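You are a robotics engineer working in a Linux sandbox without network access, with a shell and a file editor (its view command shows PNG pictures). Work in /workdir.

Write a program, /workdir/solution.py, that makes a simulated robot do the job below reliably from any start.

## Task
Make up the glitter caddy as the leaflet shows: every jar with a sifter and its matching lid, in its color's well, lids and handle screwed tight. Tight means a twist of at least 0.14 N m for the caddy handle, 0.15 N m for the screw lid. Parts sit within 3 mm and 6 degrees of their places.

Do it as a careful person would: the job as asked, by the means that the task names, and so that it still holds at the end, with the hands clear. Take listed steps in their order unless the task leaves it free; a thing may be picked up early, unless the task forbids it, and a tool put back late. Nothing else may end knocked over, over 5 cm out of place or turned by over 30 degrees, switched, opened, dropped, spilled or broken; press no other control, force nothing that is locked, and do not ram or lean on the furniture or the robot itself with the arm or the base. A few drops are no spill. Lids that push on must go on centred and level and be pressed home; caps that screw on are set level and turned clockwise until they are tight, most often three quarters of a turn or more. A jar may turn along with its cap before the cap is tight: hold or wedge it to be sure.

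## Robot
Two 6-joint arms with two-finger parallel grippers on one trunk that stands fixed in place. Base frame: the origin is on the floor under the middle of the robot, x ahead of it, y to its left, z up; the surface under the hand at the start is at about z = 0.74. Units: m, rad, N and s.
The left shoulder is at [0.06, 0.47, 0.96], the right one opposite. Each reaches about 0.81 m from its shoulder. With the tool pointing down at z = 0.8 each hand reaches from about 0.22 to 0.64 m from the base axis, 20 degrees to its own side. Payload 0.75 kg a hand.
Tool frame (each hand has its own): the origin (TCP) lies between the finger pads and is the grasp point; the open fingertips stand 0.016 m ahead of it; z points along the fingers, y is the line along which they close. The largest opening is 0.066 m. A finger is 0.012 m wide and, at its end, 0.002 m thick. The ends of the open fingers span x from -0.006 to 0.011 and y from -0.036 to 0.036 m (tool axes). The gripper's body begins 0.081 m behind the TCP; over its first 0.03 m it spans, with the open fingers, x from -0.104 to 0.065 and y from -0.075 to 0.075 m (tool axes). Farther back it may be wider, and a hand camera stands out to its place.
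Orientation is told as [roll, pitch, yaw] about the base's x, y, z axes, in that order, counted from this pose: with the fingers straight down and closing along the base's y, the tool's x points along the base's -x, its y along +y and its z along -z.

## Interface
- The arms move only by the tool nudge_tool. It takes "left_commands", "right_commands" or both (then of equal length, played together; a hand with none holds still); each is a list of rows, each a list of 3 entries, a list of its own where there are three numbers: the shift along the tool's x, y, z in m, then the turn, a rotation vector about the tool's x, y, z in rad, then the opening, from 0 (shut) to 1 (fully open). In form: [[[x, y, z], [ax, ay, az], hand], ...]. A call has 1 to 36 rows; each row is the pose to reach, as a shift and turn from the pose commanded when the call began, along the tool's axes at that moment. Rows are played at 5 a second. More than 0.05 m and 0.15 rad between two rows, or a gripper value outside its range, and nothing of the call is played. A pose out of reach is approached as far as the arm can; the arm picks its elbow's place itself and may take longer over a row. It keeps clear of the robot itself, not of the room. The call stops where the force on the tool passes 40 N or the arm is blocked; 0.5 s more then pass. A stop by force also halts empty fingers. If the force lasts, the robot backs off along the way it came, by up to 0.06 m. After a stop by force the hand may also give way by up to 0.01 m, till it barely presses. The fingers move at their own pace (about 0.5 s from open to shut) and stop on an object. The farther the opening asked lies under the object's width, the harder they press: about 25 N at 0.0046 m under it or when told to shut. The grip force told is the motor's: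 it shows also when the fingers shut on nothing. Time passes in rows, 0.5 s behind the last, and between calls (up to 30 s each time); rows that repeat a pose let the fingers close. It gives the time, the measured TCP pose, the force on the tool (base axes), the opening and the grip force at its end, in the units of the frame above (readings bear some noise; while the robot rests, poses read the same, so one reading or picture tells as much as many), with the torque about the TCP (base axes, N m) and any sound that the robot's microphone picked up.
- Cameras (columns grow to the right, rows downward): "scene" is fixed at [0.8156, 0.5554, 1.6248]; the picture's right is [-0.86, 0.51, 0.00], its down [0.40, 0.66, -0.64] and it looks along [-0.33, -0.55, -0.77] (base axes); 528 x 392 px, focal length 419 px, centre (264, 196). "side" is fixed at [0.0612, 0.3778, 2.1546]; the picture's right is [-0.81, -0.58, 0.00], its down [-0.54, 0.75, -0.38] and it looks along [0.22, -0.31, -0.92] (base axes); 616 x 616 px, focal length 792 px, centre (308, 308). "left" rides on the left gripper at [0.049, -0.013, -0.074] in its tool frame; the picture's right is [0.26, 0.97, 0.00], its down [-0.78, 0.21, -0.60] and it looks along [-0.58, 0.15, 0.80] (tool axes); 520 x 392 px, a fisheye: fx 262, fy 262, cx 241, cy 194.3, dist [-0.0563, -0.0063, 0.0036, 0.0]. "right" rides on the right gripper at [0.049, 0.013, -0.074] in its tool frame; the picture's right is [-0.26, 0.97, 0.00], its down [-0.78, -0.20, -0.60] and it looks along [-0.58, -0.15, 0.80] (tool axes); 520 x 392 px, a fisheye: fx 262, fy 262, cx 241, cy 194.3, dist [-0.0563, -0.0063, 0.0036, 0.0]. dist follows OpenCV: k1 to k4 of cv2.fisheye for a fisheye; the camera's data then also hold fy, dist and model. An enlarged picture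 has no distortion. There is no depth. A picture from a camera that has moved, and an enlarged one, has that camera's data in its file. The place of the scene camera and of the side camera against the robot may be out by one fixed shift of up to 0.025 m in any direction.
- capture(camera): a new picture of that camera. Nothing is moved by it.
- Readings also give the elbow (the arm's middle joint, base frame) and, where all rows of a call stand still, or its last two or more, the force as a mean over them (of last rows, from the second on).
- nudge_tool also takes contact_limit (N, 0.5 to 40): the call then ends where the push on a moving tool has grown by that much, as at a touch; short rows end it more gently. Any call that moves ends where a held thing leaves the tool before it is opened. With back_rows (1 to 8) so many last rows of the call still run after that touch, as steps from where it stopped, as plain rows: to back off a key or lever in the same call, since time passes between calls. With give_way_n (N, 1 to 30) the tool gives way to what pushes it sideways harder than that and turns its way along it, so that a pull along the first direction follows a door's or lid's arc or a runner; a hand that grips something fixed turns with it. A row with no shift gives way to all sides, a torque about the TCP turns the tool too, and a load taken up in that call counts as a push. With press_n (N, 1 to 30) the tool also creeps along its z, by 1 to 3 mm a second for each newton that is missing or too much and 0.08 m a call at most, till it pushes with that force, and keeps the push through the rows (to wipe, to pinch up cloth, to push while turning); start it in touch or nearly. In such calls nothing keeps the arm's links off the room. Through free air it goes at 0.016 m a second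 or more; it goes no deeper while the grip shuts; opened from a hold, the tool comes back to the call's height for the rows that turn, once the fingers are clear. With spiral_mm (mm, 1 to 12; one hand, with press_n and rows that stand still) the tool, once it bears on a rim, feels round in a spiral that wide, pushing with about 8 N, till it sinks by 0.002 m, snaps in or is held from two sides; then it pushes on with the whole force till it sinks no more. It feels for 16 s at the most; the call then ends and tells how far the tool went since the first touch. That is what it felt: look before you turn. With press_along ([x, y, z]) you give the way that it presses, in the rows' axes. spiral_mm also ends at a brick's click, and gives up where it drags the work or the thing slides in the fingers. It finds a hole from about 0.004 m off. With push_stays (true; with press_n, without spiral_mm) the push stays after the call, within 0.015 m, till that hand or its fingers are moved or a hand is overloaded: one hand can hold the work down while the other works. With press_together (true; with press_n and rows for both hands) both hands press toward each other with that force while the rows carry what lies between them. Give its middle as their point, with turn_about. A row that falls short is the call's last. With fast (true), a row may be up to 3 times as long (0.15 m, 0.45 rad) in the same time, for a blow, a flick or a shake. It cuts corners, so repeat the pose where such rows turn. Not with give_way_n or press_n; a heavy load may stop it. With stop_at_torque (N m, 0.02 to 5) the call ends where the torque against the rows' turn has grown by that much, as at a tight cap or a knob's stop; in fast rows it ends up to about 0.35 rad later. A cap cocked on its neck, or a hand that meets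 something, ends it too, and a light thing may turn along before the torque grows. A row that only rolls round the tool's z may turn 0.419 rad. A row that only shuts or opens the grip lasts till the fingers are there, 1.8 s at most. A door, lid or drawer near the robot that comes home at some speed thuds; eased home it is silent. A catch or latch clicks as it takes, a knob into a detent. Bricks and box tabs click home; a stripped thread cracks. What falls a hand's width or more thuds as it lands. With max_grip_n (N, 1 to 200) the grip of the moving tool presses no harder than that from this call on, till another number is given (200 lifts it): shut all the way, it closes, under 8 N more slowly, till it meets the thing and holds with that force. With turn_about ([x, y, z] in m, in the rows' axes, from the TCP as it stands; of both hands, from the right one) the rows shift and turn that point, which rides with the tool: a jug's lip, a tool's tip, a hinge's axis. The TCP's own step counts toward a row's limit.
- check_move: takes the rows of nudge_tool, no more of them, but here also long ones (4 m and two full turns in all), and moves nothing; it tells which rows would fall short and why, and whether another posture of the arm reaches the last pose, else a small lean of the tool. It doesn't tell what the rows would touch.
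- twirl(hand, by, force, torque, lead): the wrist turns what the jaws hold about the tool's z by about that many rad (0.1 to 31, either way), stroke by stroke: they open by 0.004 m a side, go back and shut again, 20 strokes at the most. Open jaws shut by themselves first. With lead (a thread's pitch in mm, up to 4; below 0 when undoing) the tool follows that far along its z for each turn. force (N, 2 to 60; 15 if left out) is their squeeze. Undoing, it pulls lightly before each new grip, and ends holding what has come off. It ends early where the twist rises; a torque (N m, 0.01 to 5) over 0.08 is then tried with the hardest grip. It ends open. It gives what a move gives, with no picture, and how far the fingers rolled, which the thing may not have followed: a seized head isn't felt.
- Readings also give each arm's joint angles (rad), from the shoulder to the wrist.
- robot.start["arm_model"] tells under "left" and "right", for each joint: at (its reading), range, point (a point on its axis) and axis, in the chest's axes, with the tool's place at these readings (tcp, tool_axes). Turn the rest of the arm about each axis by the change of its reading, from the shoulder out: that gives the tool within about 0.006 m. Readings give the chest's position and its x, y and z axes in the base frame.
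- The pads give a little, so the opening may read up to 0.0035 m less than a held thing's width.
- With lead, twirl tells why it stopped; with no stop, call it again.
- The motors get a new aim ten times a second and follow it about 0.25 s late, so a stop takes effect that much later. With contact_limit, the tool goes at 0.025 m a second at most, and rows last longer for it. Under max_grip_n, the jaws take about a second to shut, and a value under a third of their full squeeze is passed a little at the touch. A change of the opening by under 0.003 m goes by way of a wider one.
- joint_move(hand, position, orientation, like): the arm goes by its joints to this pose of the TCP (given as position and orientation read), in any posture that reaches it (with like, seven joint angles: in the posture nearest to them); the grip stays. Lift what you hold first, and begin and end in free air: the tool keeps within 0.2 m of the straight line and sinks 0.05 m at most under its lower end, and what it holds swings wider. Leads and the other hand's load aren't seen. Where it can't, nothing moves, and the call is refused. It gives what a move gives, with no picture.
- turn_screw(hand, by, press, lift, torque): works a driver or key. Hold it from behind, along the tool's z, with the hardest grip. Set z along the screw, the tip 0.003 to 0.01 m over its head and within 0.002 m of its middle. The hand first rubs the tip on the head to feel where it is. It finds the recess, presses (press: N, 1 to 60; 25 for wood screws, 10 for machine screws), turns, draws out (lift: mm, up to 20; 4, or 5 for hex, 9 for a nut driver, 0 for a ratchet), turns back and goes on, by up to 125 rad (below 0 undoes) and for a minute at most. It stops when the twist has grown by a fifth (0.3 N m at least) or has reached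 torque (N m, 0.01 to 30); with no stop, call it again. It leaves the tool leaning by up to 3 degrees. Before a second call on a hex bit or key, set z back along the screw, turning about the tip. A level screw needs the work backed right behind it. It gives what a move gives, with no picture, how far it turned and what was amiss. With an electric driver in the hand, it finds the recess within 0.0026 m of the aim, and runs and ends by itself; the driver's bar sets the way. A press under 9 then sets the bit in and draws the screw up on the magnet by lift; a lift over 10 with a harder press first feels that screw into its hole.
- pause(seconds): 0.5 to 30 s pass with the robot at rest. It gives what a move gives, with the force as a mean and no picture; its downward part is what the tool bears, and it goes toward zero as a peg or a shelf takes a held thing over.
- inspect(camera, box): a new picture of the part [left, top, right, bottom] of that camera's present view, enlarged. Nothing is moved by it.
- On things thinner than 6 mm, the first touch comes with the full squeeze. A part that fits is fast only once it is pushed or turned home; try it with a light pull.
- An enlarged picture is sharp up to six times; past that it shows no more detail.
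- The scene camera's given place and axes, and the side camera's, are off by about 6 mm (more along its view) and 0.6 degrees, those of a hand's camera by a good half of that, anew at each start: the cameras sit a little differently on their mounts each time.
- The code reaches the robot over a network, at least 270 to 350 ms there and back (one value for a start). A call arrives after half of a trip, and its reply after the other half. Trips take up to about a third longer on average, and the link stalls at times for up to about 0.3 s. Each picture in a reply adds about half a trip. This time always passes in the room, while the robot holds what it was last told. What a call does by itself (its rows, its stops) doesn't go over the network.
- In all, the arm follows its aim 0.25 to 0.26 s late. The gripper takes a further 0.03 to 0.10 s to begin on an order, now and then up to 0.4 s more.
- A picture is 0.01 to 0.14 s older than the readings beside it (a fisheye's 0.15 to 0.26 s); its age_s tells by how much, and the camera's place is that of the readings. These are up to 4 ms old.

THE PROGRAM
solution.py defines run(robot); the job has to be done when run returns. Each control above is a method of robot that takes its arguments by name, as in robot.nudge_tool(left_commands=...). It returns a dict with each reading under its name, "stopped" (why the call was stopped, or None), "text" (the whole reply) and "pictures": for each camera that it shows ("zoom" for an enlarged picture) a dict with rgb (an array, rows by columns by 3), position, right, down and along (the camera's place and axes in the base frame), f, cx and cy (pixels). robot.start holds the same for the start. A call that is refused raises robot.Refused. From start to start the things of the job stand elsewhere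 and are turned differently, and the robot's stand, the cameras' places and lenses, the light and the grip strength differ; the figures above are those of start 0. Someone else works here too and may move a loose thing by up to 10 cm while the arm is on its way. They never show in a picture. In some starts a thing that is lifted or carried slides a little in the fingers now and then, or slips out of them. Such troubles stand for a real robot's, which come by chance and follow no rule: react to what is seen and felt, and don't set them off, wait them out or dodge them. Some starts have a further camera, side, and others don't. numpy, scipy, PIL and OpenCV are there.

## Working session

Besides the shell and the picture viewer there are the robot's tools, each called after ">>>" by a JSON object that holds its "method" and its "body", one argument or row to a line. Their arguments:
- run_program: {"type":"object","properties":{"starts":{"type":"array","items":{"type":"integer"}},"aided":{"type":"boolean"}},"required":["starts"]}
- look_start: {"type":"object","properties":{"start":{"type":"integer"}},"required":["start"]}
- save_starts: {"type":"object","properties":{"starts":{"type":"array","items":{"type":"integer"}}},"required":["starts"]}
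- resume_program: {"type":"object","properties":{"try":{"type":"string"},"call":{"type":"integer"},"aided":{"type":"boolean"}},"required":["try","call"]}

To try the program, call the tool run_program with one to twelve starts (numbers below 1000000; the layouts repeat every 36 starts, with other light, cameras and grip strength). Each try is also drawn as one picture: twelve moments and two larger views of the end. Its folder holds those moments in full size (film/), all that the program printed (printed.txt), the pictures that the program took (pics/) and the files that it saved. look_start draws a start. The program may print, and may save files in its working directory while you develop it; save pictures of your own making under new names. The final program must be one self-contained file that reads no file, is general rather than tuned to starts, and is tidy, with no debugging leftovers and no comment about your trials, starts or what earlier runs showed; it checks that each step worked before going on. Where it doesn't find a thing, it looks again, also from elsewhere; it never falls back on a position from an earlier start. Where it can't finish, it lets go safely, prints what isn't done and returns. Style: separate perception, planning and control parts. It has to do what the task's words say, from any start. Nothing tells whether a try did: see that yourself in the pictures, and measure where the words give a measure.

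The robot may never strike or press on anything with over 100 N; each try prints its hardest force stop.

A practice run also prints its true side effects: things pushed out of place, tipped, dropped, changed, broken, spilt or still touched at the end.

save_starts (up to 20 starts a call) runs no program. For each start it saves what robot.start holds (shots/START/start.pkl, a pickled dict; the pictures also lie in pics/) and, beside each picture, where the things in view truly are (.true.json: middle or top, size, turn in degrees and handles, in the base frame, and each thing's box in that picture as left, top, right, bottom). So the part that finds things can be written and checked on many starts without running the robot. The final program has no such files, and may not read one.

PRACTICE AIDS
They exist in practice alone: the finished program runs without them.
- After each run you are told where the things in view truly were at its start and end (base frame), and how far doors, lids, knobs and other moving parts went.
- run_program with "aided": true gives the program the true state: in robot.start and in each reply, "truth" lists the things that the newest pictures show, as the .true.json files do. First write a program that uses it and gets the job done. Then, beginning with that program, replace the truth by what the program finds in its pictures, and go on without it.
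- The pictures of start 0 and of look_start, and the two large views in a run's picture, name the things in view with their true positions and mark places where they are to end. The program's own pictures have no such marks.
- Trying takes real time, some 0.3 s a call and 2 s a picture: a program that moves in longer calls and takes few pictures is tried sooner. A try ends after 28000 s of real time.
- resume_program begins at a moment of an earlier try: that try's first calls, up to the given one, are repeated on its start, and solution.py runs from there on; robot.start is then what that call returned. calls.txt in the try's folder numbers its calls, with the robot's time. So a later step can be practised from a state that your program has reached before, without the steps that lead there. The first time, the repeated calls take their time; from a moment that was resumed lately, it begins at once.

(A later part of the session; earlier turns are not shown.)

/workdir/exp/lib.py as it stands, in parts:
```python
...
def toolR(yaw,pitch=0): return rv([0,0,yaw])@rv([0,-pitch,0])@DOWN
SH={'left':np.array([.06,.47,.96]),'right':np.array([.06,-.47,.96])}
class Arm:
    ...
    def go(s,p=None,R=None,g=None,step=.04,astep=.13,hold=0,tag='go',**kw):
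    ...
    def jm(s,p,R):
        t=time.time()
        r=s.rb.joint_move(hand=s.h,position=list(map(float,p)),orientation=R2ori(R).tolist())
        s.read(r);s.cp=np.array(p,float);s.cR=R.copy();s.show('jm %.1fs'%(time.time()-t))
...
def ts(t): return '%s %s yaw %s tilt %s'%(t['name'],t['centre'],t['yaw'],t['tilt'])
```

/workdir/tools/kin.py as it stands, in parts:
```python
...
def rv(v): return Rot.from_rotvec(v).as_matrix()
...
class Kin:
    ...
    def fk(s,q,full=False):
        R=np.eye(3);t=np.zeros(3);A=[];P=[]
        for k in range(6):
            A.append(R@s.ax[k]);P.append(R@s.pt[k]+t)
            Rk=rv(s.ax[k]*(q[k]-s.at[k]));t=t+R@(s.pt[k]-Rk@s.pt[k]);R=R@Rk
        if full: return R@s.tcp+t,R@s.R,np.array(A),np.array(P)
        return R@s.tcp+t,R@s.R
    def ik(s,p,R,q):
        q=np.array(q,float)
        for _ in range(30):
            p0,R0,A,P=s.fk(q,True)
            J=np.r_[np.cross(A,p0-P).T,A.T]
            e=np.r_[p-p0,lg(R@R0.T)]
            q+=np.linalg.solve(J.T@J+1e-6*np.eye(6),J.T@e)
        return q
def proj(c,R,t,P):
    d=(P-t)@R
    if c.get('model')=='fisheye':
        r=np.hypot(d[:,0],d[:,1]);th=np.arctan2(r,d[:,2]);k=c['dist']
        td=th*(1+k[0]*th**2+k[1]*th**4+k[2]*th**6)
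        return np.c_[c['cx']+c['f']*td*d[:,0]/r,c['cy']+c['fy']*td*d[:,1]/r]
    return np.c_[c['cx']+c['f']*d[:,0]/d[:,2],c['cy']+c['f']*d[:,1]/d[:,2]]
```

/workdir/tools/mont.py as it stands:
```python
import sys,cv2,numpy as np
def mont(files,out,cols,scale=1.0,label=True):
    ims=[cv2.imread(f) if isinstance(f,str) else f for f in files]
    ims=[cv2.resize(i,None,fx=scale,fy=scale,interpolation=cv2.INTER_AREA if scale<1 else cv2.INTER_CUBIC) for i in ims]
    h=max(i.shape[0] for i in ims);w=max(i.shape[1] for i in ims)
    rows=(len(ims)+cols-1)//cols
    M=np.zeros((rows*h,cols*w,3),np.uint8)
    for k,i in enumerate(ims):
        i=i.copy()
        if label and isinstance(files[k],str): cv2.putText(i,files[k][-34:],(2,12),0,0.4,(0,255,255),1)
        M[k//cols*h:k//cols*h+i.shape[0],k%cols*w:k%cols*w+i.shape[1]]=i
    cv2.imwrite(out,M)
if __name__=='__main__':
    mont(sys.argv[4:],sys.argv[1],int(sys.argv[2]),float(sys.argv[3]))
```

View /workdir/view/a.png

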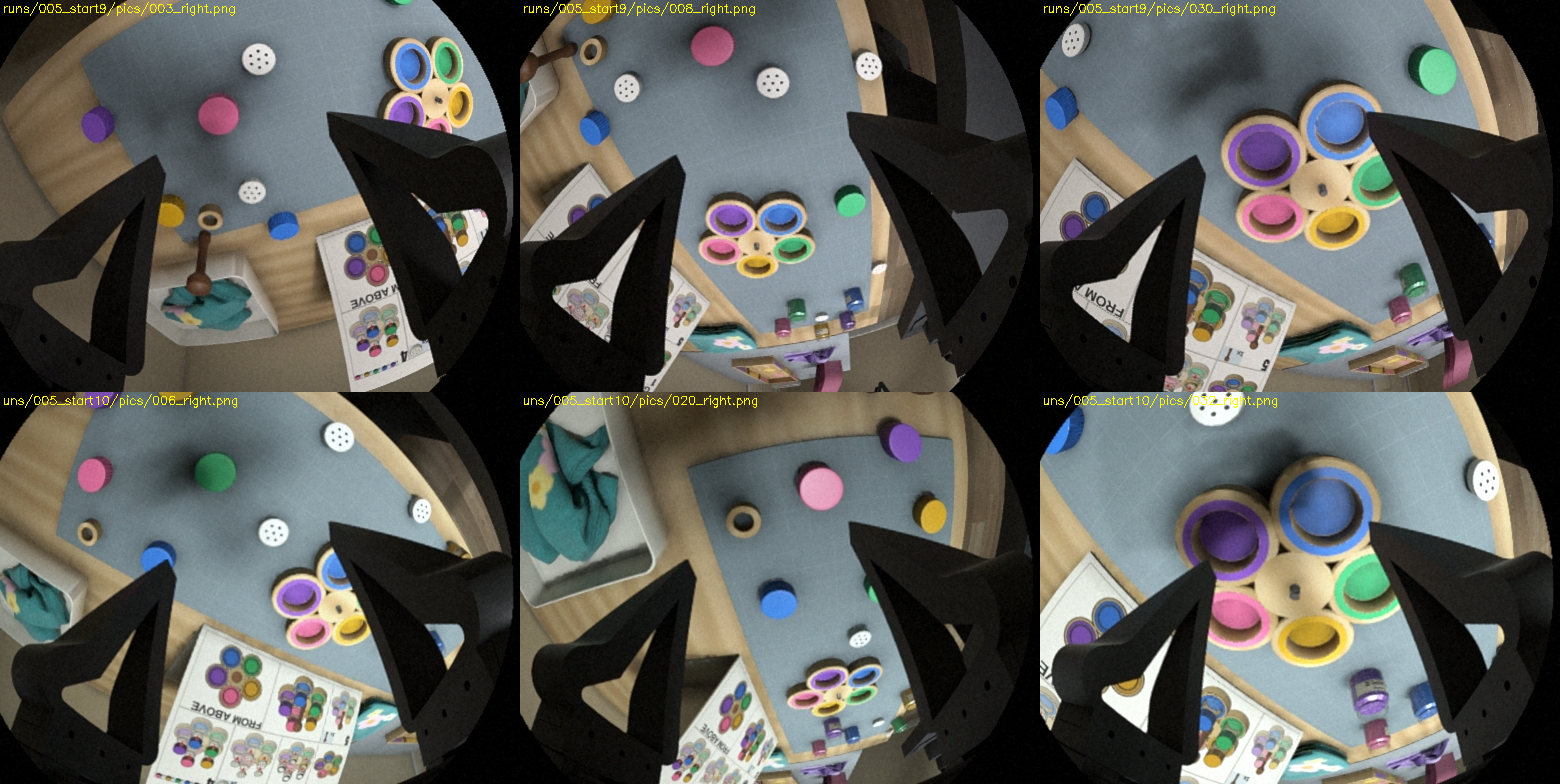

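```bash
cd /workdir; cat > tools/a1.py <<'E'
import sys,pickle,glob,cv2;sys.path.insert(0,'tools')
from kin import *
from scipy import ndimage as ni
np.set_printoptions(precision=1,suppress=True,linewidth=220,sign=' ',floatmode='fixed')
def blobs(f):
    im=cv2.GaussianBlur(cv2.imread(f),(0,0),.8);h=cv2.cvtColor(im,cv2.COLOR_BGR2HSV).astype(int);H,S,V=h[...,0]*2,h[...,1],h[...,2]
    ms=[(S<30)&(V>170),(H>200)&(H<230)&(S>110),(H>120)&(H<165)&(S>80),(H>258)&(H<295)&(S>70),(H>320)&(H<352)&(S>70),(H>38)&(H<55)&(S>150)]
    out=[]
    for m in ms:
        m=ni.binary_fill_holes(m&(V>40));m=ni.binary_opening(m,iterations=2)
        l,n=ni.label(m)
        for k in range(1,n+1):
            y,x=np.nonzero(l==k)
            if len(x)<60 or x.min()==0 or y.min()==0: continue
            C=np.cov(x,y);a=4*np.pi*np.sqrt(np.linalg.det(C))
            if len(x)/a>.985: out.append([x.mean()+.5,y.mean()+.5])
    return np.array(out)
for s in sys.argv[1:]:
    log,am=pickle.load(open(f'runs/005_start{s}/log.pkl','rb'))
    fs=sorted(glob.glob(f'runs/005_start{s}/pics/*_right.png'))[1:]
    K=Kin(am['right']);res=[]
    for e,fn in zip(log[:21],fs):
        c=e['cam'];q=e['q'][K.i]
        P=[t['centre'] for t in e['truth'] if 'caddy' not in t['name']]
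        b=e['truth'][0]
        for k in range(5):
            a=np.radians(b['yaw']+90+72*k);P.append([b['centre'][0]+.064*np.cos(a),b['centre'][1]+.064*np.sin(a),.770])
        P=np.array(P);B=blobs(fn)
        R0=np.c_[c['right'],c['down'],c['along']]
        pr=lambda x:proj(c,rv(x[:3])@R0,e['p']+rv(x[:3])@(c['position']-e['p'])+x[3:],P)
        x=np.zeros(6)
        for th in (30,12,5,3):
            D=np.linalg.norm(pr(x)[:,None]-B[None],axis=2);i=D.argmin(0);ok=D.min(0)<th
            f=lambda x: np.r_[(pr(x)[i[ok]]-B[ok]).ravel(),x[3:]*40,x[:3]*5]
            r=least_squares(f,x,loss='soft_l1',f_scale=.5);x=r.x
        p,R=K.fk(q);qc=K.ik(e['cp'],e['cR'],q)
        print('%2d'%ok.sum(),'q',np.degrees(q).round().astype(int),'rotW',np.degrees(r.x[:3]),'rotT',np.degrees(e['R'].T@r.x[:3]),'tcp',r.x[3:]*1000,'%.2f'%np.median(abs(r.fun)),'fk %.1f'%(np.linalg.norm(p-e['p'])*1000),'dq',np.degrees(q-qc))
    print(e['R'].T@(c['position']-e['p'])*1000)
E
python3 tools/a1.py 9 10
```

```text
 7 q [ 33  10  93   0  78  33] rotW [ 2.3 -0.3 -5.4] rotT [-2.4 -0.2  5.4] tcp [ 1.2 -3.0 -4.1] 0.18 fk 0.3 dq [ 0.1  0.2  0.8 -0.1  0.2  0.3]
 6 q [ 33  11  93   0  78 -13] rotW [ 3.3 -1.5 -5.4] rotT [-1.3 -3.5  5.3] tcp [-2.0 -2.6 -6.6] 0.38 fk 0.6 dq [ 0.1  0.4  0.6 -0.1  0.2  0.4]
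 9 q [ 33  11  93   0  78 -58] rotW [ 3.7 -1.2 -5.3] rotT [ 1.3 -3.7  5.2] tcp [-4.7 -0.1 -8.2] 0.34 fk 0.8 dq [ 0.1  0.5  0.6 -0.1  0.3  0.3]
 3 q [  33   11   93    0   77 -104] rotW [ 0.6 -0.2 -4.8] rotT [ 0.5 -0.3  4.8] tcp [-3.7  8.5  7.0] 0.13 fk 0.2 dq [ 0.1  0.5  0.5 -0.1 -0.1  0.3]
 9 q [ 33  11  93   0  78 -59] rotW [ 3.6 -1.3 -5.3] rotT [ 1.4 -3.7  5.3] tcp [-5.0  0.1 -7.8] 0.34 fk 0.4 dq [ 0.1  0.5  0.5  0.0  0.1 -0.5]
 6 q [ 33  11  93   0  78 -14] rotW [ 3.3 -1.3 -5.1] rotT [-1.4 -3.3  5.1] tcp [-1.1 -2.0 -6.6] 0.37 fk 0.3 dq [ 0.1  0.4  0.5  0.1  0.0 -0.6]
 2 q [  3   1 111   0  69 -65] rotW [ 1.6 -0.6 -4.7] rotT [-0.1 -1.8  4.6] tcp [ 3.6  1.5  1.4] 0.05 fk 0.6 dq [-0.1  1.0  0.3  0.0 -0.0  0.2]
 2 q [  3  28  73   0  80 -89] rotW [ 1.3 -2.6 -2.4] rotT [ 2.6 -1.3  2.4] tcp [ 2.0 -0.9  2.7] 0.06 fk 0.5 dq [ 0.2 -0.3  2.1 -0.1 -0.8  0.3]
 3 q [  5 -17 130   0  67 -64] rotW [ 3.4 -1.2 -5.0] rotT [-0.1 -3.7  4.9] tcp [  2.5  -0.1 -17.1] 0.09 fk 0.3 dq [-0.1  1.0 -0.0 -0.1 -0.4 -0.1]
 8 q [ 53  11  99   0  72 -16] rotW [ 3.8 -0.4 -5.1] rotT [-1.0 -3.7  5.1] tcp [-1.3 -3.8 -6.1] 0.59 fk 0.3 dq [ 0.1  0.0  1.3 -0.1 -0.4 -0.0]
 7 q [ 44  40  52   0  89 -25] rotW [ 4.6  0.1 -4.8] rotT [-1.9 -4.3  4.8] tcp [ 4.6 -6.8  1.1] 0.35 fk 0.3 dq [ 0.1  0.5  1.0 -0.1 -0.3  0.3]
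 5 q [ 44  41  58   0  81 -25] rotW [ 4.0  0.8 -4.5] rotT [-2.3 -3.4  4.4] tcp [ 8.3 -4.9  2.5] 0.27 fk 0.5 dq [ 0.1  0.3 -0.1 -0.1  0.3  0.2]
 4 q [ 44  43  62   0  75 -25] rotW [ 1.4  0.4 -4.5] rotT [-0.9 -1.2  4.5] tcp [ 7.8  0.6  6.8] 0.21 fk 0.7 dq [ 0.1  0.5 -0.4 -0.1  0.4  0.1]
 6 q [ 44  42  52   0  89 -25] rotW [ 4.0  0.8 -4.4] rotT [-2.4 -3.6  4.3] tcp [ 8.4 -5.6  2.2] 0.32 fk 0.5 dq [ 0.1  2.1  0.9 -0.1 -0.2  0.1]
 6 q [  43   42   51    0   89  112] rotW [-0.4  3.4 -6.4] rotT [ 3.4  1.1  6.3] tcp [ 13.6   0.4 -11.3] 0.47 fk 0.4 dq [ 0.0  1.9  0.4 -0.0 -0.1 -0.4]
 6 q [  43   41   51    0   89  158] rotW [ 3.3  0.4 -5.0] rotT [ 1.9  2.9  4.9] tcp [-3.5 -7.4 -0.5] 0.32 fk 0.9 dq [ 0.0  1.8  0.4 -0.0 -0.2 -0.2]
 5 q [  43   41   51    0   89  112] rotW [-0.6  4.7 -6.6] rotT [ 4.7  1.3  6.5] tcp [ 17.2   1.3 -10.5] 0.41 fk 0.1 dq [ 0.0  1.8  0.4 -0.0 -0.1  0.1]
 6 q [43 28 76  1 61 -3] rotW [ 5.6 -0.9 -5.3] rotT [-1.8 -4.6  6.0] tcp [ 2.1 -7.6 -0.8] 0.43 fk 0.2 dq [ 0.2  2.0 -0.2 -0.4  0.4  0.5]
 8 q [ 35  24  77  -3  98 -11] rotW [ 2.9 -1.9 -4.8] rotT [-2.1 -3.4  4.3] tcp [-1.0 -4.6 -7.9] 0.42 fk 0.4 dq [ 0.3  2.0 -0.2  0.0 -0.4  0.3]
 5 q [ 33  12  92   0  78 -13] rotW [ 2.9 -3.6 -5.8] rotT [ 0.4 -4.6  5.8] tcp [ -7.2  -0.0 -12.0] 0.30 fk 0.4 dq [ 0.1  1.6 -0.2 -0.2  0.4 -0.0]
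 6 q [ 33  12  92   0  78 -13] rotW [ 3.2 -1.1 -5.6] rotT [-1.6 -3.1  5.5] tcp [-0.0 -2.7 -6.2] 0.37 fk 0.5 dq [ 0.2  1.3  0.3 -0.1  0.1 -0.0]
[ 48.7  12.4 -74.1]
 6 q [ 33  10  92   0  78  33] rotW [-1.8  2.1  0.1] rotT [ 1.8  2.1 -0.1] tcp [ 2.3 -7.6  1.4] 0.24 fk 0.3 dq [-0.0  0.1  0.1 -0.0 -0.0  0.0]
 6 q [ 33  11  92   0  78 -13] rotW [-0.7 -4.2  0.5] rotT [ 3.5 -2.4 -0.5] tcp [-18.8 -14.5  -3.0] 0.46 fk 0.2 dq [-0.0  0.4  0.3 -0.1  0.0  0.3]
 8 q [ 33  11  93   0  77 -59] rotW [ 0.9 -2.4 -0.2] rotT [ 2.4 -0.8  0.2] tcp [ -7.8 -17.2  -8.3] 0.40 fk 0.4 dq [-0.0  0.4  0.4  0.2 -0.1  0.0]
 8 q [  33   11   93    0   78 -104] rotW [ 0.1 -3.5 -0.2] rotT [ 2.4  2.5  0.2] tcp [-10.4 -13.2  -0.5] 0.36 fk 0.3 dq [-0.0  0.4  0.5 -0.1  0.1  0.2]
 6 q [ 33  11  93   0  78 -59] rotW [-2.4 -0.1  0.8] rotT [ 0.1  2.4 -0.8] tcp [ 0.1 -5.8 -3.1] 0.13 fk 0.5 dq [-0.0  0.4  0.5  0.0  0.0 -0.4]
 6 q [ 33  11  93   0  78 -13] rotW [-0.6 -4.1  0.6] rotT [ 3.4 -2.5 -0.5] tcp [-18.6 -14.7  -3.0] 0.45 fk 0.1 dq [-0.0  0.5  0.5  0.0  0.0 -0.4]
 3 q [  4   2 111   0  69 -65] rotW [-1.2  1.3  0.9] rotT [-0.7  1.6 -0.9] tcp [-0.2 -6.1 -1.2] 0.04 fk 0.4 dq [ 0.2  1.2  0.1 -0.1  0.2  0.5]
 5 q [  2  28  73   0  80 -89] rotW [ 0.8  1.1 -0.1] rotT [-1.0 -0.8  0.1] tcp [ -1.3 -11.8  -4.7] 0.30 fk 0.4 dq [ 0.1 -0.2  2.1 -0.1 -1.1  0.0]
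 3 q [  4 -17 130   0  68 -65] rotW [-0.7 -2.6  0.2] rotT [ 2.7 -0.2 -0.2] tcp [-16.0  -9.7  -8.5] 0.11 fk 0.4 dq [-0.4  1.0 -0.4 -0.1  0.1 -0.5]
 5 q [ 53  11  99   0  72 -16] rotW [-1.5 -1.3  1.1] rotT [ 1.8  0.9 -1.1] tcp [ -0.7 -13.8  -4.2] 0.27 fk 0.2 dq [ 0.3 -0.2  1.3  0.0 -0.4  0.1]
 6 q [ 44  40  52   0  89 -25] rotW [ 1.4 -2.1  0.3] rotT [ 1.4 -2.1 -0.3] tcp [ -3.3 -23.2   2.8] 0.32 fk 0.4 dq [ 0.2  0.2  1.2  0.0 -0.3  0.5]
 4 q [ 44  41  58   0  81 -25] rotW [ 0.6 -2.1  0.5] rotT [ 1.7 -1.3 -0.5] tcp [ -1.0 -17.4   2.8] 0.11 fk 0.7 dq [ 0.2  0.1  0.1  0.0  0.2  0.3]
 3 q [ 44  43  62   0  75 -25] rotW [-5.6 -2.8  0.8] rotT [ 4.7  4.1 -0.7] tcp [-0.2 -5.9 13.3] 0.07 fk 0.6 dq [ 0.2  0.3  0.2  0.0  0.0  0.3]
 5 q [ 43  42  52   0  89 -25] rotW [ 1.1 -2.2  0.4] rotT [ 1.7 -1.9 -0.4] tcp [ -3.0 -21.0   2.4] 0.19 fk 0.8 dq [-0.0  2.0  1.4  0.0 -0.6 -0.0]
 5 q [  43   41   51    0   89  112] rotW [-2.5  0.9  0.2] rotT [ 1.8 -2.0 -0.1] tcp [-2.0 -2.8 -2.2] 0.22 fk 0.5 dq [ 0.0  1.7  0.3 -0.0  0.1 -0.3]
 6 q [  43   41   51    0   89  158] rotW [-2.5  2.3  0.2] rotT [ 1.1 -3.3 -0.2] tcp [ 5.0  0.9 -7.3] 0.22 fk 0.5 dq [-0.0  1.7  0.6 -0.1 -0.3 -0.3]
 5 q [  43   41   51    0   90  112] rotW [-2.5  1.1  0.1] rotT [ 1.9 -1.9 -0.0] tcp [-1.3 -2.8 -3.5] 0.23 fk 0.5 dq [ 0.0  1.7  0.5  0.1  0.2  0.3]
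 5 q [43 28 76  1 61 -3] rotW [ 0.6 -0.5  0.3] rotT [-0.1 -0.7 -0.3] tcp [  0.2 -19.2   2.3] 0.10 fk 0.9 dq [ 0.2  2.0 -0.0 -0.2  0.6  0.2]
 6 q [ 35  24  77  -3  98 -11] rotW [ 0.2 -0.8  0.1] rotT [ 0.4 -0.7  0.0] tcp [ -3.4 -18.9   3.6] 0.17 fk 0.8 dq [ 0.2  2.1 -0.3  0.3 -0.2  0.2]
 6 q [ 33  12  92   0  78 -13] rotW [-0.6 -4.3  0.5] rotT [ 3.5 -2.5 -0.4] tcp [-18.6 -14.6  -2.7] 0.47 fk 0.1 dq [ 0.4  1.9 -0.4 -0.4  0.6  0.3]
 6 q [ 33  12  92   0  78 -13] rotW [-0.6 -4.2  0.5] rotT [ 3.4 -2.4 -0.4] tcp [-18.3 -14.7  -2.9] 0.48 fk 0.7 dq [ 0.4  1.5  0.1 -0.4  0.3  0.2]
[ 48.0  12.4 -74.5]
```

```bash
cd /workdir; cat >> exp/lib.py <<'E'
def fproj(c,P):
    d=(np.atleast_2d(P)-c['position'])@np.c_[c['right'],c['down'],c['along']]
    if c.get('model')=='fisheye':
        r=np.hypot(d[:,0],d[:,1]);th=np.arctan2(r,d[:,2]);k=c['dist']
        td=th*(1+k[0]*th**2+k[1]*th**4+k[2]*th**6)
        return np.c_[c['cx']+c['f']*td*d[:,0]/r,c['cy']+c['fy']*td*d[:,1]/r]
    return np.c_[c['cx']+c['f']*d[:,0]/d[:,2],c['cy']+c['f']*d[:,1]/d[:,2]]
def handcam(a):
    s=1 if a.h=='right' else -1
    return dict(position=a.p+a.R@[.049,.013*s,-.074],right=a.R@[-.26*s,.966,0],down=a.R@[-.78,-.205*s,-.597],along=a.R@[-.577,-.152*s,.802],f=262,fy=262,cx=241,cy=194.3,dist=[-0.0563,-0.0063,0.0036,0],model='fisheye')
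def zoom(robot,name,c,P,rad,W=520,H=392):
    u,v=fproj(c,P)[0];h=c['f']*rad/np.linalg.norm(P-c['position'])
    box=[max(0,int(u-h)),max(0,int(v-h)),min(W,int(u+h)),min(H,int(v+h))]
    r=robot.inspect(camera=name,box=box);z=r['pictures']['zoom']
    print('zoom',name,box,z['f'],z['cx'],z['cy'],z['rgb'].shape,np.degrees(np.arccos(min(1,z['along']@c['along']))))
    return z
def look(a,P,rad): return zoom(a.rb,a.h,handcam(a),np.array(P),rad)
def az(h,P): return np.arctan2(P[1]-SH[h][1],P[0]-SH[h][0])
import builtins
_log=open('log.txt','w')
def print(*a): builtins.print(*a,file=_log,flush=True)
E
cat > exp/e2.py <<'E'
def run(robot):
    L=Arm(robot,'left');A=Arm(robot,'right')
    def view(a,P,yaw,pitch,D,rad):
        P=np.array(P);R=toolR(az(a.h,P)+yaw,pitch);p=P-R[:,2]*D
        a.go([p[0],p[1],max(p[2],.92)],R);a.go(p,R);look(a,P,rad)
    view(L,[.423,.383,.762],0,0,.07,.055)
    view(L,[.423,.383,.762],1.5,0,.07,.055)
    view(L,[.542,.305,.776],0,1.0,.10,.055)
    view(L,[.468,.205,.756],0,.9,.10,.04)
    view(L,[.275,.106,.752],0,0,.07,.04)
    view(L,[.262,-.122,.772],0,.7,.09,.055)
    L.go([.3,.1,1.0],toolR(0));L.go([.3,.45,1.0],toolR(0))
    view(A,[.609,-.586,.754],0,.2,.09,.08)
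    view(A,[.609,-.586,.754],1.0,.0,.09,.08)
    view(A,[.478,-.493,.759],0,.9,.10,.05)
    view(A,[.478,-.493,.759],0,0,.07,.05)
    view(A,[.503,-.119,.77],0,.8,.13,.045)
    look(A,[.503,-.119,.77],.12)
    view(A,[.503,-.119,.77],0,0,.15,.12)
    for g in (1,.5,0):
        A.go(g=g,hold=2);robot.inspect(camera='right',box=[120,60,360,300])
E
cat exp/lib.py exp/e2.py > solution.py
```

```text
(no output)
```

>>> {"method": "run_program", "body": {
  "starts": [4],
  "aided": true
}}

```text
start 4: the program crashed; ended at 28 s after 18 calls; force stops 0; side effects: none; picture: runs/006_start4/film.png
truly, at the start (base frame, m): caddy base middle [0.503, -0.119, 0.765], turned 101.0 degrees; sifter middle [0.279, -0.008, 0.753], turned -171.0 degrees; sealed glitter jar middle [0.358, 0.069, 0.776], turned -70.0 degrees; sifter middle [0.275, 0.106, 0.752], turned -93.0 degrees; sealed glitter jar middle [0.542, 0.305, 0.776], turned 28.0 degrees; sifter middle [0.468, 0.205, 0.756], turned 98.0 degrees; sealed glitter jar middle [0.423, 0.383, 0.762], turned -3.0 degrees; sifter middle [0.59, -0.299, 0.756], turned -97.0 degrees; sealed glitter jar middle [0.49, 0.066, 0.776], turned 32.0 degrees; sifter middle [0.316, -0.299, 0.756], turned 103.0 degrees; sealed glitter jar middle [0.262, -0.122, 0.772], turned 58.0 degrees; caddy handle middle [0.609, -0.586, 0.754], turned 177.0 degrees; screw lid middle [0.633, -0.365, 0.755], turned -110.0 degrees; screw lid middle [0.478, -0.493, 0.759], turned -117.0 degrees; screw lid middle [0.305, -0.389, 0.759], turned -180.0 degrees; screw lid middle [0.495, -0.318, 0.759], turned 6.0 degrees
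truly, at the end (base frame, m): caddy base middle [0.503, -0.119, 0.765], turned 101.0 degrees; sifter middle [0.279, -0.008, 0.753], turned -171.0 degrees; sealed glitter jar middle [0.358, 0.069, 0.776], turned -70.0 degrees; sifter middle [0.275, 0.106, 0.752], turned -93.0 degrees; sealed glitter jar middle [0.542, 0.305, 0.776], turned 28.0 degrees; sifter middle [0.468, 0.205, 0.756], turned 98.0 degrees; sealed glitter jar middle [0.423, 0.383, 0.762], turned -3.0 degrees; sifter middle [0.59, -0.299, 0.756], turned -97.0 degrees; sealed glitter jar middle [0.49, 0.066, 0.776], turned 32.0 degrees; sifter middle [0.316, -0.299, 0.756], turned 103.0 degrees; sealed glitter jar middle [0.262, -0.122, 0.772], turned 58.0 degrees; caddy handle middle [0.609, -0.586, 0.754], turned 177.0 degrees; screw lid middle [0.633, -0.365, 0.755], turned -110.0 degrees; screw lid middle [0.478, -0.493, 0.759], turned -117.0 degrees; screw lid middle [0.305, -0.389, 0.759], turned -180.0 degrees; screw lid middle [0.495, -0.318, 0.759], turned 6.0 degrees
Traceback (most recent call last):
  File "solution.py", line 71, in run
    view(L,[.262,-.122,.772],0,.7,.09,.055)
    ~~~~^^^^^^^^^^^^^^^^^^^^^^^^^^^^^^^^^^^
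  File "solution.py", line 65, in view
    a.go([p[0],p[1],max(p[2],.92)],R);a.go(p,R);look(a,P,rad)
                                                ~~~~^^^^^^^^^
  File "solution.py", line 56, in look
    def look(a,P,rad): return zoom(a.rb,a.h,handcam(a),np.array(P),rad)
                              ~~~~^^^^^^^^^^^^^^^^^^^^^^^^^^^^^^^^^^^^^
  File "solution.py", line 53, in zoom
    r=robot.inspect(camera=name,box=box);z=r['pictures']['zoom']
Refused: -1 is not a number from 0 to 520
```

```bash
cd /workdir; d=$(ls -d runs/* | tail -1); grep zoom $d/log.txt; rm view/*.png; python3 tools/mont.py view/a.png 4 0.9 $d/pics/*zoom.png
```

```text
zoom left [152, 19, 336, 203] 561.1 250.0 499.0 (520, 520, 3) 1.5875796379195086
zoom left [152, 27, 335, 209] 577.9 251.7 481.1 (520, 520, 3) 1.5152027378843855
zoom left [175, 0, 324, 131] 665.1 227.2 684.3 (520, 520, 3) 1.7086056126141904
zoom left [186, 5, 296, 115] 817.0 259.8 776.5 (520, 520, 3) 1.4444931488731587
zoom left [0, 0, 4, 79] 392.2 840.8 840.8 (520, 520, 3) 1.719169681207649
```

View /workdir/view/a.png

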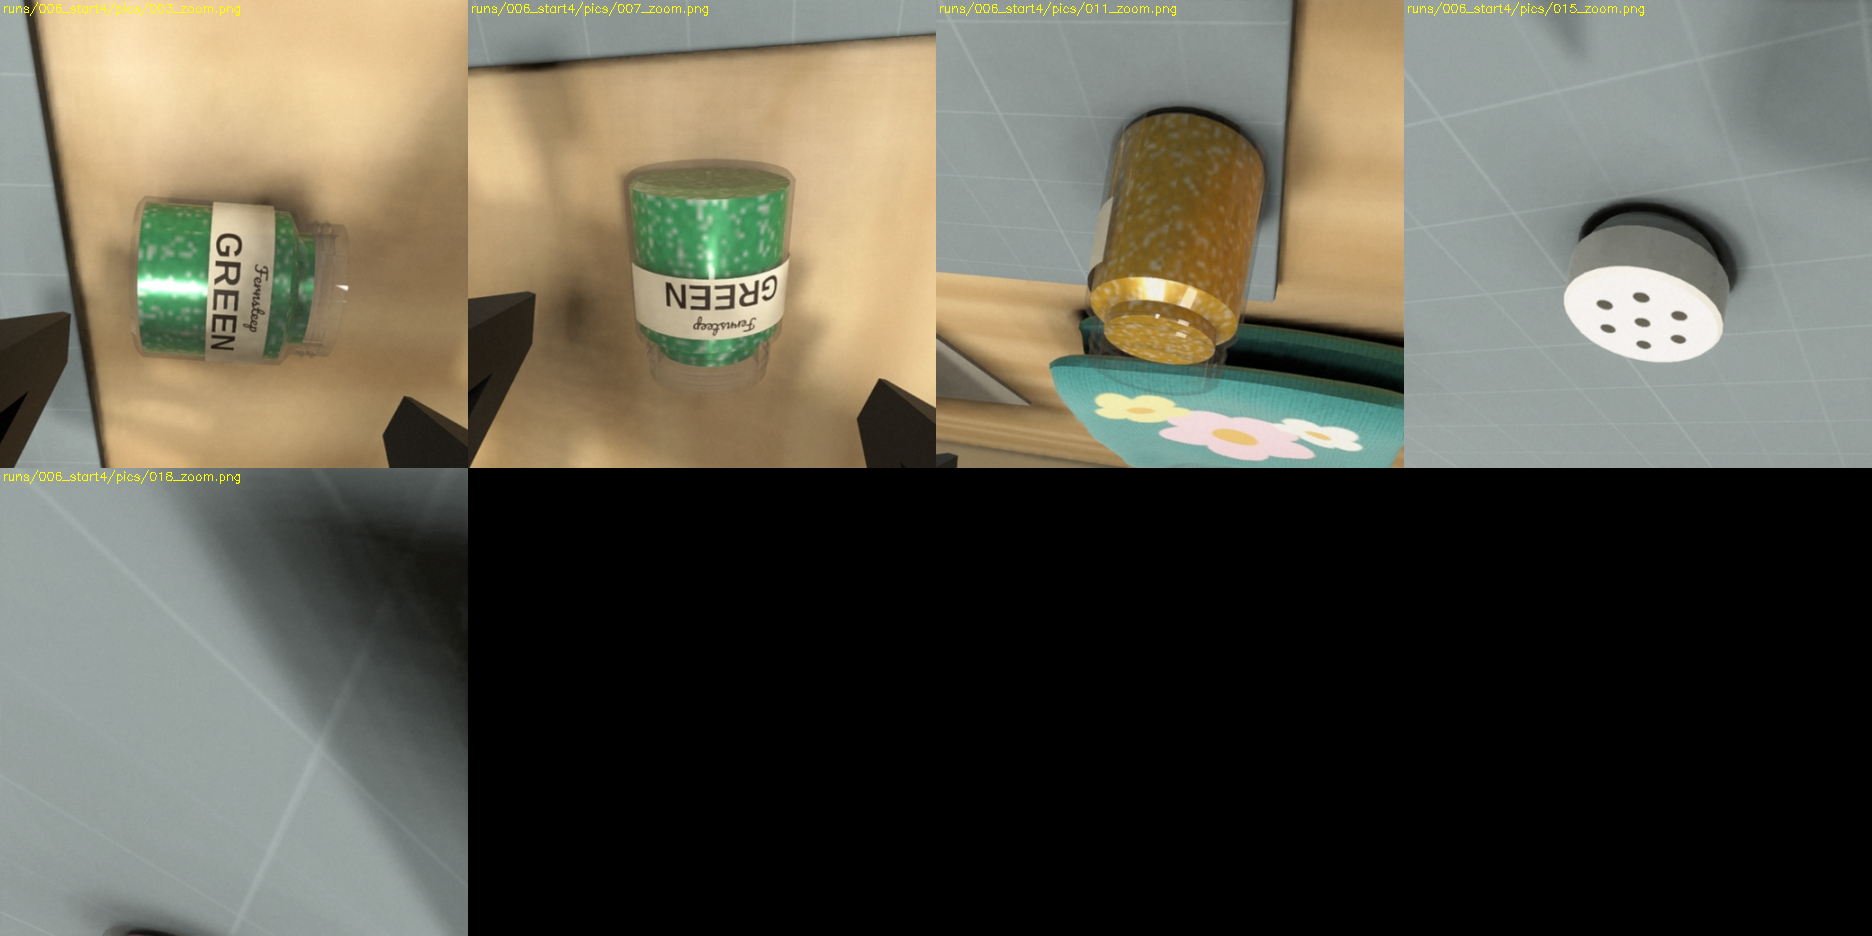

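```bash
cd /workdir; d=$(ls -d runs/* | tail -1); grep -v zoom $d/log.txt | cut -c1-330
```

```text
go 2.3s left t 2.6 p [423.5 382.  921.7] dp [ 0.5 -1.   1.7] dR [-0.46  0.29  0.3 ] F [ 2.2 -0.3  1.3] T [ 0.04  0.17 -0.04] gap 66.1 0.1  
go 1.3s left t 4.0 p [424.  381.7 837.1] dp [ 1.  -1.3  5.1] dR [-0.65 -0.26  0.3 ] F [0.2 0.1 3.1] T [ 0.08  0.12 -0.01] gap 66.1 0.1  
go 3.5s left t 7.7 p [418.9 381.6 911.3] dp [-4.1 -1.4 -8.7] dR [-0.65  1.17 -0.57] F [ 0.6 -0.3 -4.4] T [ 0.02 -0.2  -0.03] gap 66.1 0.0  
go 2.2s left t 9.2 p [424.1 380.9 836.3] dp [ 1.1 -2.1  4.3] dR [-0.86 -0.45 -0.04] F [0.2 0.1 2.6] T [0.05 0.11 0.01] gap 66.1 0.1  
go 3.7s left t 13.6 p [461.2 330.5 916.9] dp [-1.19 -1.75 -3.1 ] dR [0.91 0.72 0.66] F [ 5.9 -2.  -3. ] T [0.01 0.15 0.  ] gap 66.1 0.1  
go 1.8s left t 15.1 p [463.5 330.4 865.5] dp [ 1.11 -1.85 35.47] dR [ 1.63 -0.85  0.15] F [0.  1.1 2.8] T [ 0.06  0.12 -0.02] gap 66.1 0.0  ['left hand out of reach, approached as far as the arm can: row 3 (row 3: joint 4, 6 at its end (1 is at the shoulder); short by 0.032 m and 0.035 rad)']
go 2.4s left t 17.9 p [402.9 250.5 938.1] dp [ 0.59  2.83 18.1 ] dR [ 2.47 -0.15  0.56] F [ 1.3 -2.7 -1.4] T [ 0.04 -0.1   0.07] gap 66.1 0.0  ["left hand out of reach, approached as far as the arm can: row 4 (row 4: the arm can't take that pose from this posture; short by 0.006 m and 0.017 rad)"]
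go 1.8s left t 19.7 p [407.6 248.3 848.8] dp [ 5.29  0.63 30.64] dR [ 0.94 -1.03  0.79] F [ 0.1 -1.3  3.1] T [-0.01  0.07  0.02] gap 66.1 0.0  
go 2.0s left t 22.0 p [376.1 222.8 857.9] dp [101.1 116.8 -62.1] dR [-26.83 -29.05  18.87] F [ 0.5 -1.8 -2. ] T [ 0.05 -0.16  0.07] gap 66.1 0.0  ["left hand out of reach, approached as far as the arm can: row 2 (row 2: the arm can't take that pose from this posture; short by 0.006 m and 0.035 rad)"]
go 1.7s left t 23.5 p [426.5 184.7 792.4] dp [151.5  78.7 -29.6] dR [-27.53 -29.09  19.21] F [-4.5  2.1  2.9] T [0.08 0.17 0.02] gap 66.1 0.0  
go 3.1s left t 26.1 p [382.6  64.7 930.8] dp [139.32 131.83  10.8 ] dR [-26.1  -28.78  19.12] F [-0.4  0.4 -3.6] T [0.05 0.11 0.04] gap 66.1 0.1  
go 1.7s left t 27.3 p [424.6  35.7 881.5] dp [181.32 102.83  40.66] dR [-27.06 -29.46  19.08] F [-3.4  3.7  3.6] T [0.11 0.18 0.03] gap 66.1 0.0  
```

```bash
cd /workdir; cat > exp/e2.py <<'E'
def run(robot):
    L=Arm(robot,'left');A=Arm(robot,'right')
    def view(a,P,yaw,pitch,D,rad):
        P=np.array(P);R=toolR(az(a.h,P)+yaw,pitch);p=P-R[:,2]*D
        a.go(a.cp+[0,0,max(0,.92-a.cp[2])]);a.jm([p[0],p[1],max(p[2],.92)],R);a.go(p,R);look(a,P,rad)
    L.go([.3,.45,1.0],toolR(0))
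    view(A,[.609,-.586,.754],0,.2,.09,.08)
    view(A,[.609,-.586,.754],1.0,.0,.09,.08)
    view(A,[.478,-.493,.759],0,.6,.08,.045)
    view(A,[.478,-.493,.759],0,0,.07,.045)
    view(A,[.262,-.122,.772],0,0,.09,.055)
    view(A,[.279,-.008,.753],0,0,.07,.04)
    view(A,[.503,-.119,.77],0,.7,.13,.045)
    look(A,[.503,-.119,.77],.12)
    view(A,[.503,-.119,.77],0,0,.15,.12)
    for g in (1,.5,0):
        A.go(g=g,hold=2);robot.inspect(camera='right',box=[120,60,360,300])
    a=np.radians(101+90);w=np.array([.503+.064*np.cos(a),.064*np.sin(a)-.119,.80])
    A.go(w+[0,0,.04]);A.go(w);robot.capture(camera='right');A.go(w-[0,0,.024])
    for k in range(6):
        r=A.go(A.cp+[-.012,0,0],step=.004);print(ts(r['truth'][0]))
    A.go(A.cp+[.01,0,0]);A.go(A.cp+[0,0,.1])
E
cat exp/lib.py exp/e2.py > solution.py
```

```text
(no output)
```

>>> {"method": "run_program", "body": {
  "starts": [4],
  "aided": true
}}

```text
start 4: the program ran to its end; ended at 69 s after 52 calls; force stops 0; side effects: none; picture: runs/007_start4/film.png
truly, at the start (base frame, m): caddy base middle [0.503, -0.119, 0.765], turned 101.0 degrees; sifter middle [0.279, -0.008, 0.753], turned -171.0 degrees; sealed glitter jar middle [0.358, 0.069, 0.776], turned -70.0 degrees; sifter middle [0.275, 0.106, 0.752], turned -93.0 degrees; sealed glitter jar middle [0.542, 0.305, 0.776], turned 28.0 degrees; sifter middle [0.468, 0.205, 0.756], turned 98.0 degrees; sealed glitter jar middle [0.423, 0.383, 0.762], turned -3.0 degrees; sifter middle [0.59, -0.299, 0.756], turned -97.0 degrees; sealed glitter jar middle [0.49, 0.066, 0.776], turned 32.0 degrees; sifter middle [0.316, -0.299, 0.756], turned 103.0 degrees; sealed glitter jar middle [0.262, -0.122, 0.772], turned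 58.0 degrees; caddy handle middle [0.609, -0.586, 0.754], turned 177.0 degrees; screw lid middle [0.633, -0.365, 0.755], turned -110.0 degrees; screw lid middle [0.478, -0.493, 0.759], turned -117.0 degrees; screw lid middle [0.305, -0.389, 0.759], turned -180.0 degrees; screw lid middle [0.495, -0.318, 0.759], turned 6.0 degrees
truly, at the end (base frame, m): caddy base middle [0.441, -0.128, 0.765], turned 99.0 degrees; sifter middle [0.279, -0.008, 0.753], turned -171.0 degrees; sealed glitter jar middle [0.358, 0.069, 0.776], turned -70.0 degrees; sifter middle [0.275, 0.106, 0.752], turned -93.0 degrees; sealed glitter jar middle [0.542, 0.305, 0.776], turned 28.0 degrees; sifter middle [0.468, 0.205, 0.756], turned 98.0 degrees; sealed glitter jar middle [0.423, 0.383, 0.762], turned -3.0 degrees; sifter middle [0.59, -0.299, 0.756], turned -97.0 degrees; sealed glitter jar middle [0.49, 0.066, 0.776], turned 32.0 degrees; sifter middle [0.316, -0.299, 0.756], turned 103.0 degrees; sealed glitter jar middle [0.262, -0.122, 0.772], turned 58.0 degrees; caddy handle middle [0.609, -0.586, 0.754], turned 177.0 degrees; screw lid middle [0.633, -0.365, 0.755], turned -110.0 degrees; screw lid middle [0.478, -0.493, 0.759], turned -117.0 degrees; screw lid middle [0.305, -0.389, 0.759], turned -180.0 degrees; screw lid middle [0.495, -0.318, 0.759], turned 6.0 degrees
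```

```bash
cd /workdir; d=$(ls -d runs/* | tail -1); tail -17 $d/log.txt | cut -c1-200; rm view/*.png; python3 tools/mont.py view/a.png 4 0.85 $d/pics/*zoom.png
```

```text
go 0.8s right t 53.6 p [ 435.5 -133.4  822.7] dp [ -4.68  -2.19 -17.3 ] dR [-1.62  1.86  0.29] F [ 9.   8.8 -3.2] T [-0.09  0.06  0.05] gap 0.0 16.3  
go 0.6s right t 54.9 p [ 437.9 -131.3  798.1] dp [-2.28 -0.09 -1.9 ] dR [-0.43  0.54  0.23] F [1.7 1.6 2.2] T [-0.08  0.14 -0.01] gap 0.0 16.4  
go 0.6s right t 56.4 p [ 438.3 -131.3  774.6] dp [-1.88 -0.09 -1.4 ] dR [-0.43  0.54  0.23] F [1.4 1.7 2.1] T [-0.12  0.12  0.05] gap 0.0 17.2  
go 1.1s right t 58.1 p [ 434.7 -134.6  772.2] dp [ 6.52 -3.39 -3.8 ] dR [-0.14  0.18 -0.58] F [12.2  7.8  3.1] T [-0.06  0.22 -0.01] gap 0.0 16.2  
caddy base [0.5, -0.12, 0.765] yaw 102.0 tilt 0
go 1.5s right t 59.8 p [ 427.2 -137.5  771.9] dp [11.02 -6.29 -4.1 ] dR [-0.05 -0.04 -0.98] F [12.6  7.   3. ] T [-0.08  0.25 -0.06] gap 0.0 16.5  
caddy base [0.492, -0.121, 0.765] yaw 103.0 tilt 0
go 1.2s right t 61.5 p [ 415.6 -139.6  772.2] dp [11.42 -8.39 -3.8 ] dR [-0.21 -0.01 -1.09] F [12.9  6.9  3.5] T [-0.12  0.23 -0.05] gap 0.0 16.6  
caddy base [0.481, -0.123, 0.765] yaw 102.0 tilt 0
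go 1.2s right t 63.2 p [ 403.5 -140.1  772.1] dp [11.32 -8.89 -3.9 ] dR [-0.21 -0.01 -1.21] F [12.   5.5  3.7] T [-0.09  0.2   0.01] gap 0.0 16.0  
caddy base [0.469, -0.125, 0.765] yaw 102.0 tilt 0
go 1.4s right t 64.8 p [ 391.7 -139.6  772. ] dp [11.52 -8.39 -4.  ] dR [-0.21 -0.01 -1.09] F [11.   5.6  3. ] T [-0.14  0.19 -0.03] gap 0.0 16.4  
caddy base [0.457, -0.126, 0.765] yaw 100.0 tilt 0
go 1.3s right t 66.4 p [ 380.8 -139.9  771.9] dp [12.62 -8.69 -4.1 ] dR [-0.29 -0.   -1.32] F [10.9  4.2  3. ] T [-0.13  0.22 -0.01] gap 0.0 16.5  
caddy base [0.446, -0.127, 0.765] yaw 99.0 tilt 0
go 0.7s right t 67.5 p [ 379.8 -139.3  772.2] dp [ 1.62 -8.09 -3.8 ] dR [-0.65  0.36 -0.46] F [-3.3 -6.8  3.4] T [ 0.07 -0.14  0.03] gap 0.0 16.6  
go 1.1s right t 69.0 p [ 372.7 -135.4  857. ] dp [ -5.48  -4.19 -19.  ] dR [-1.88  1.72  0.24] F [-0.4  0.2 -4.7] T [ 0.09 -0.14  0.02] gap 0.0 16.0  
```

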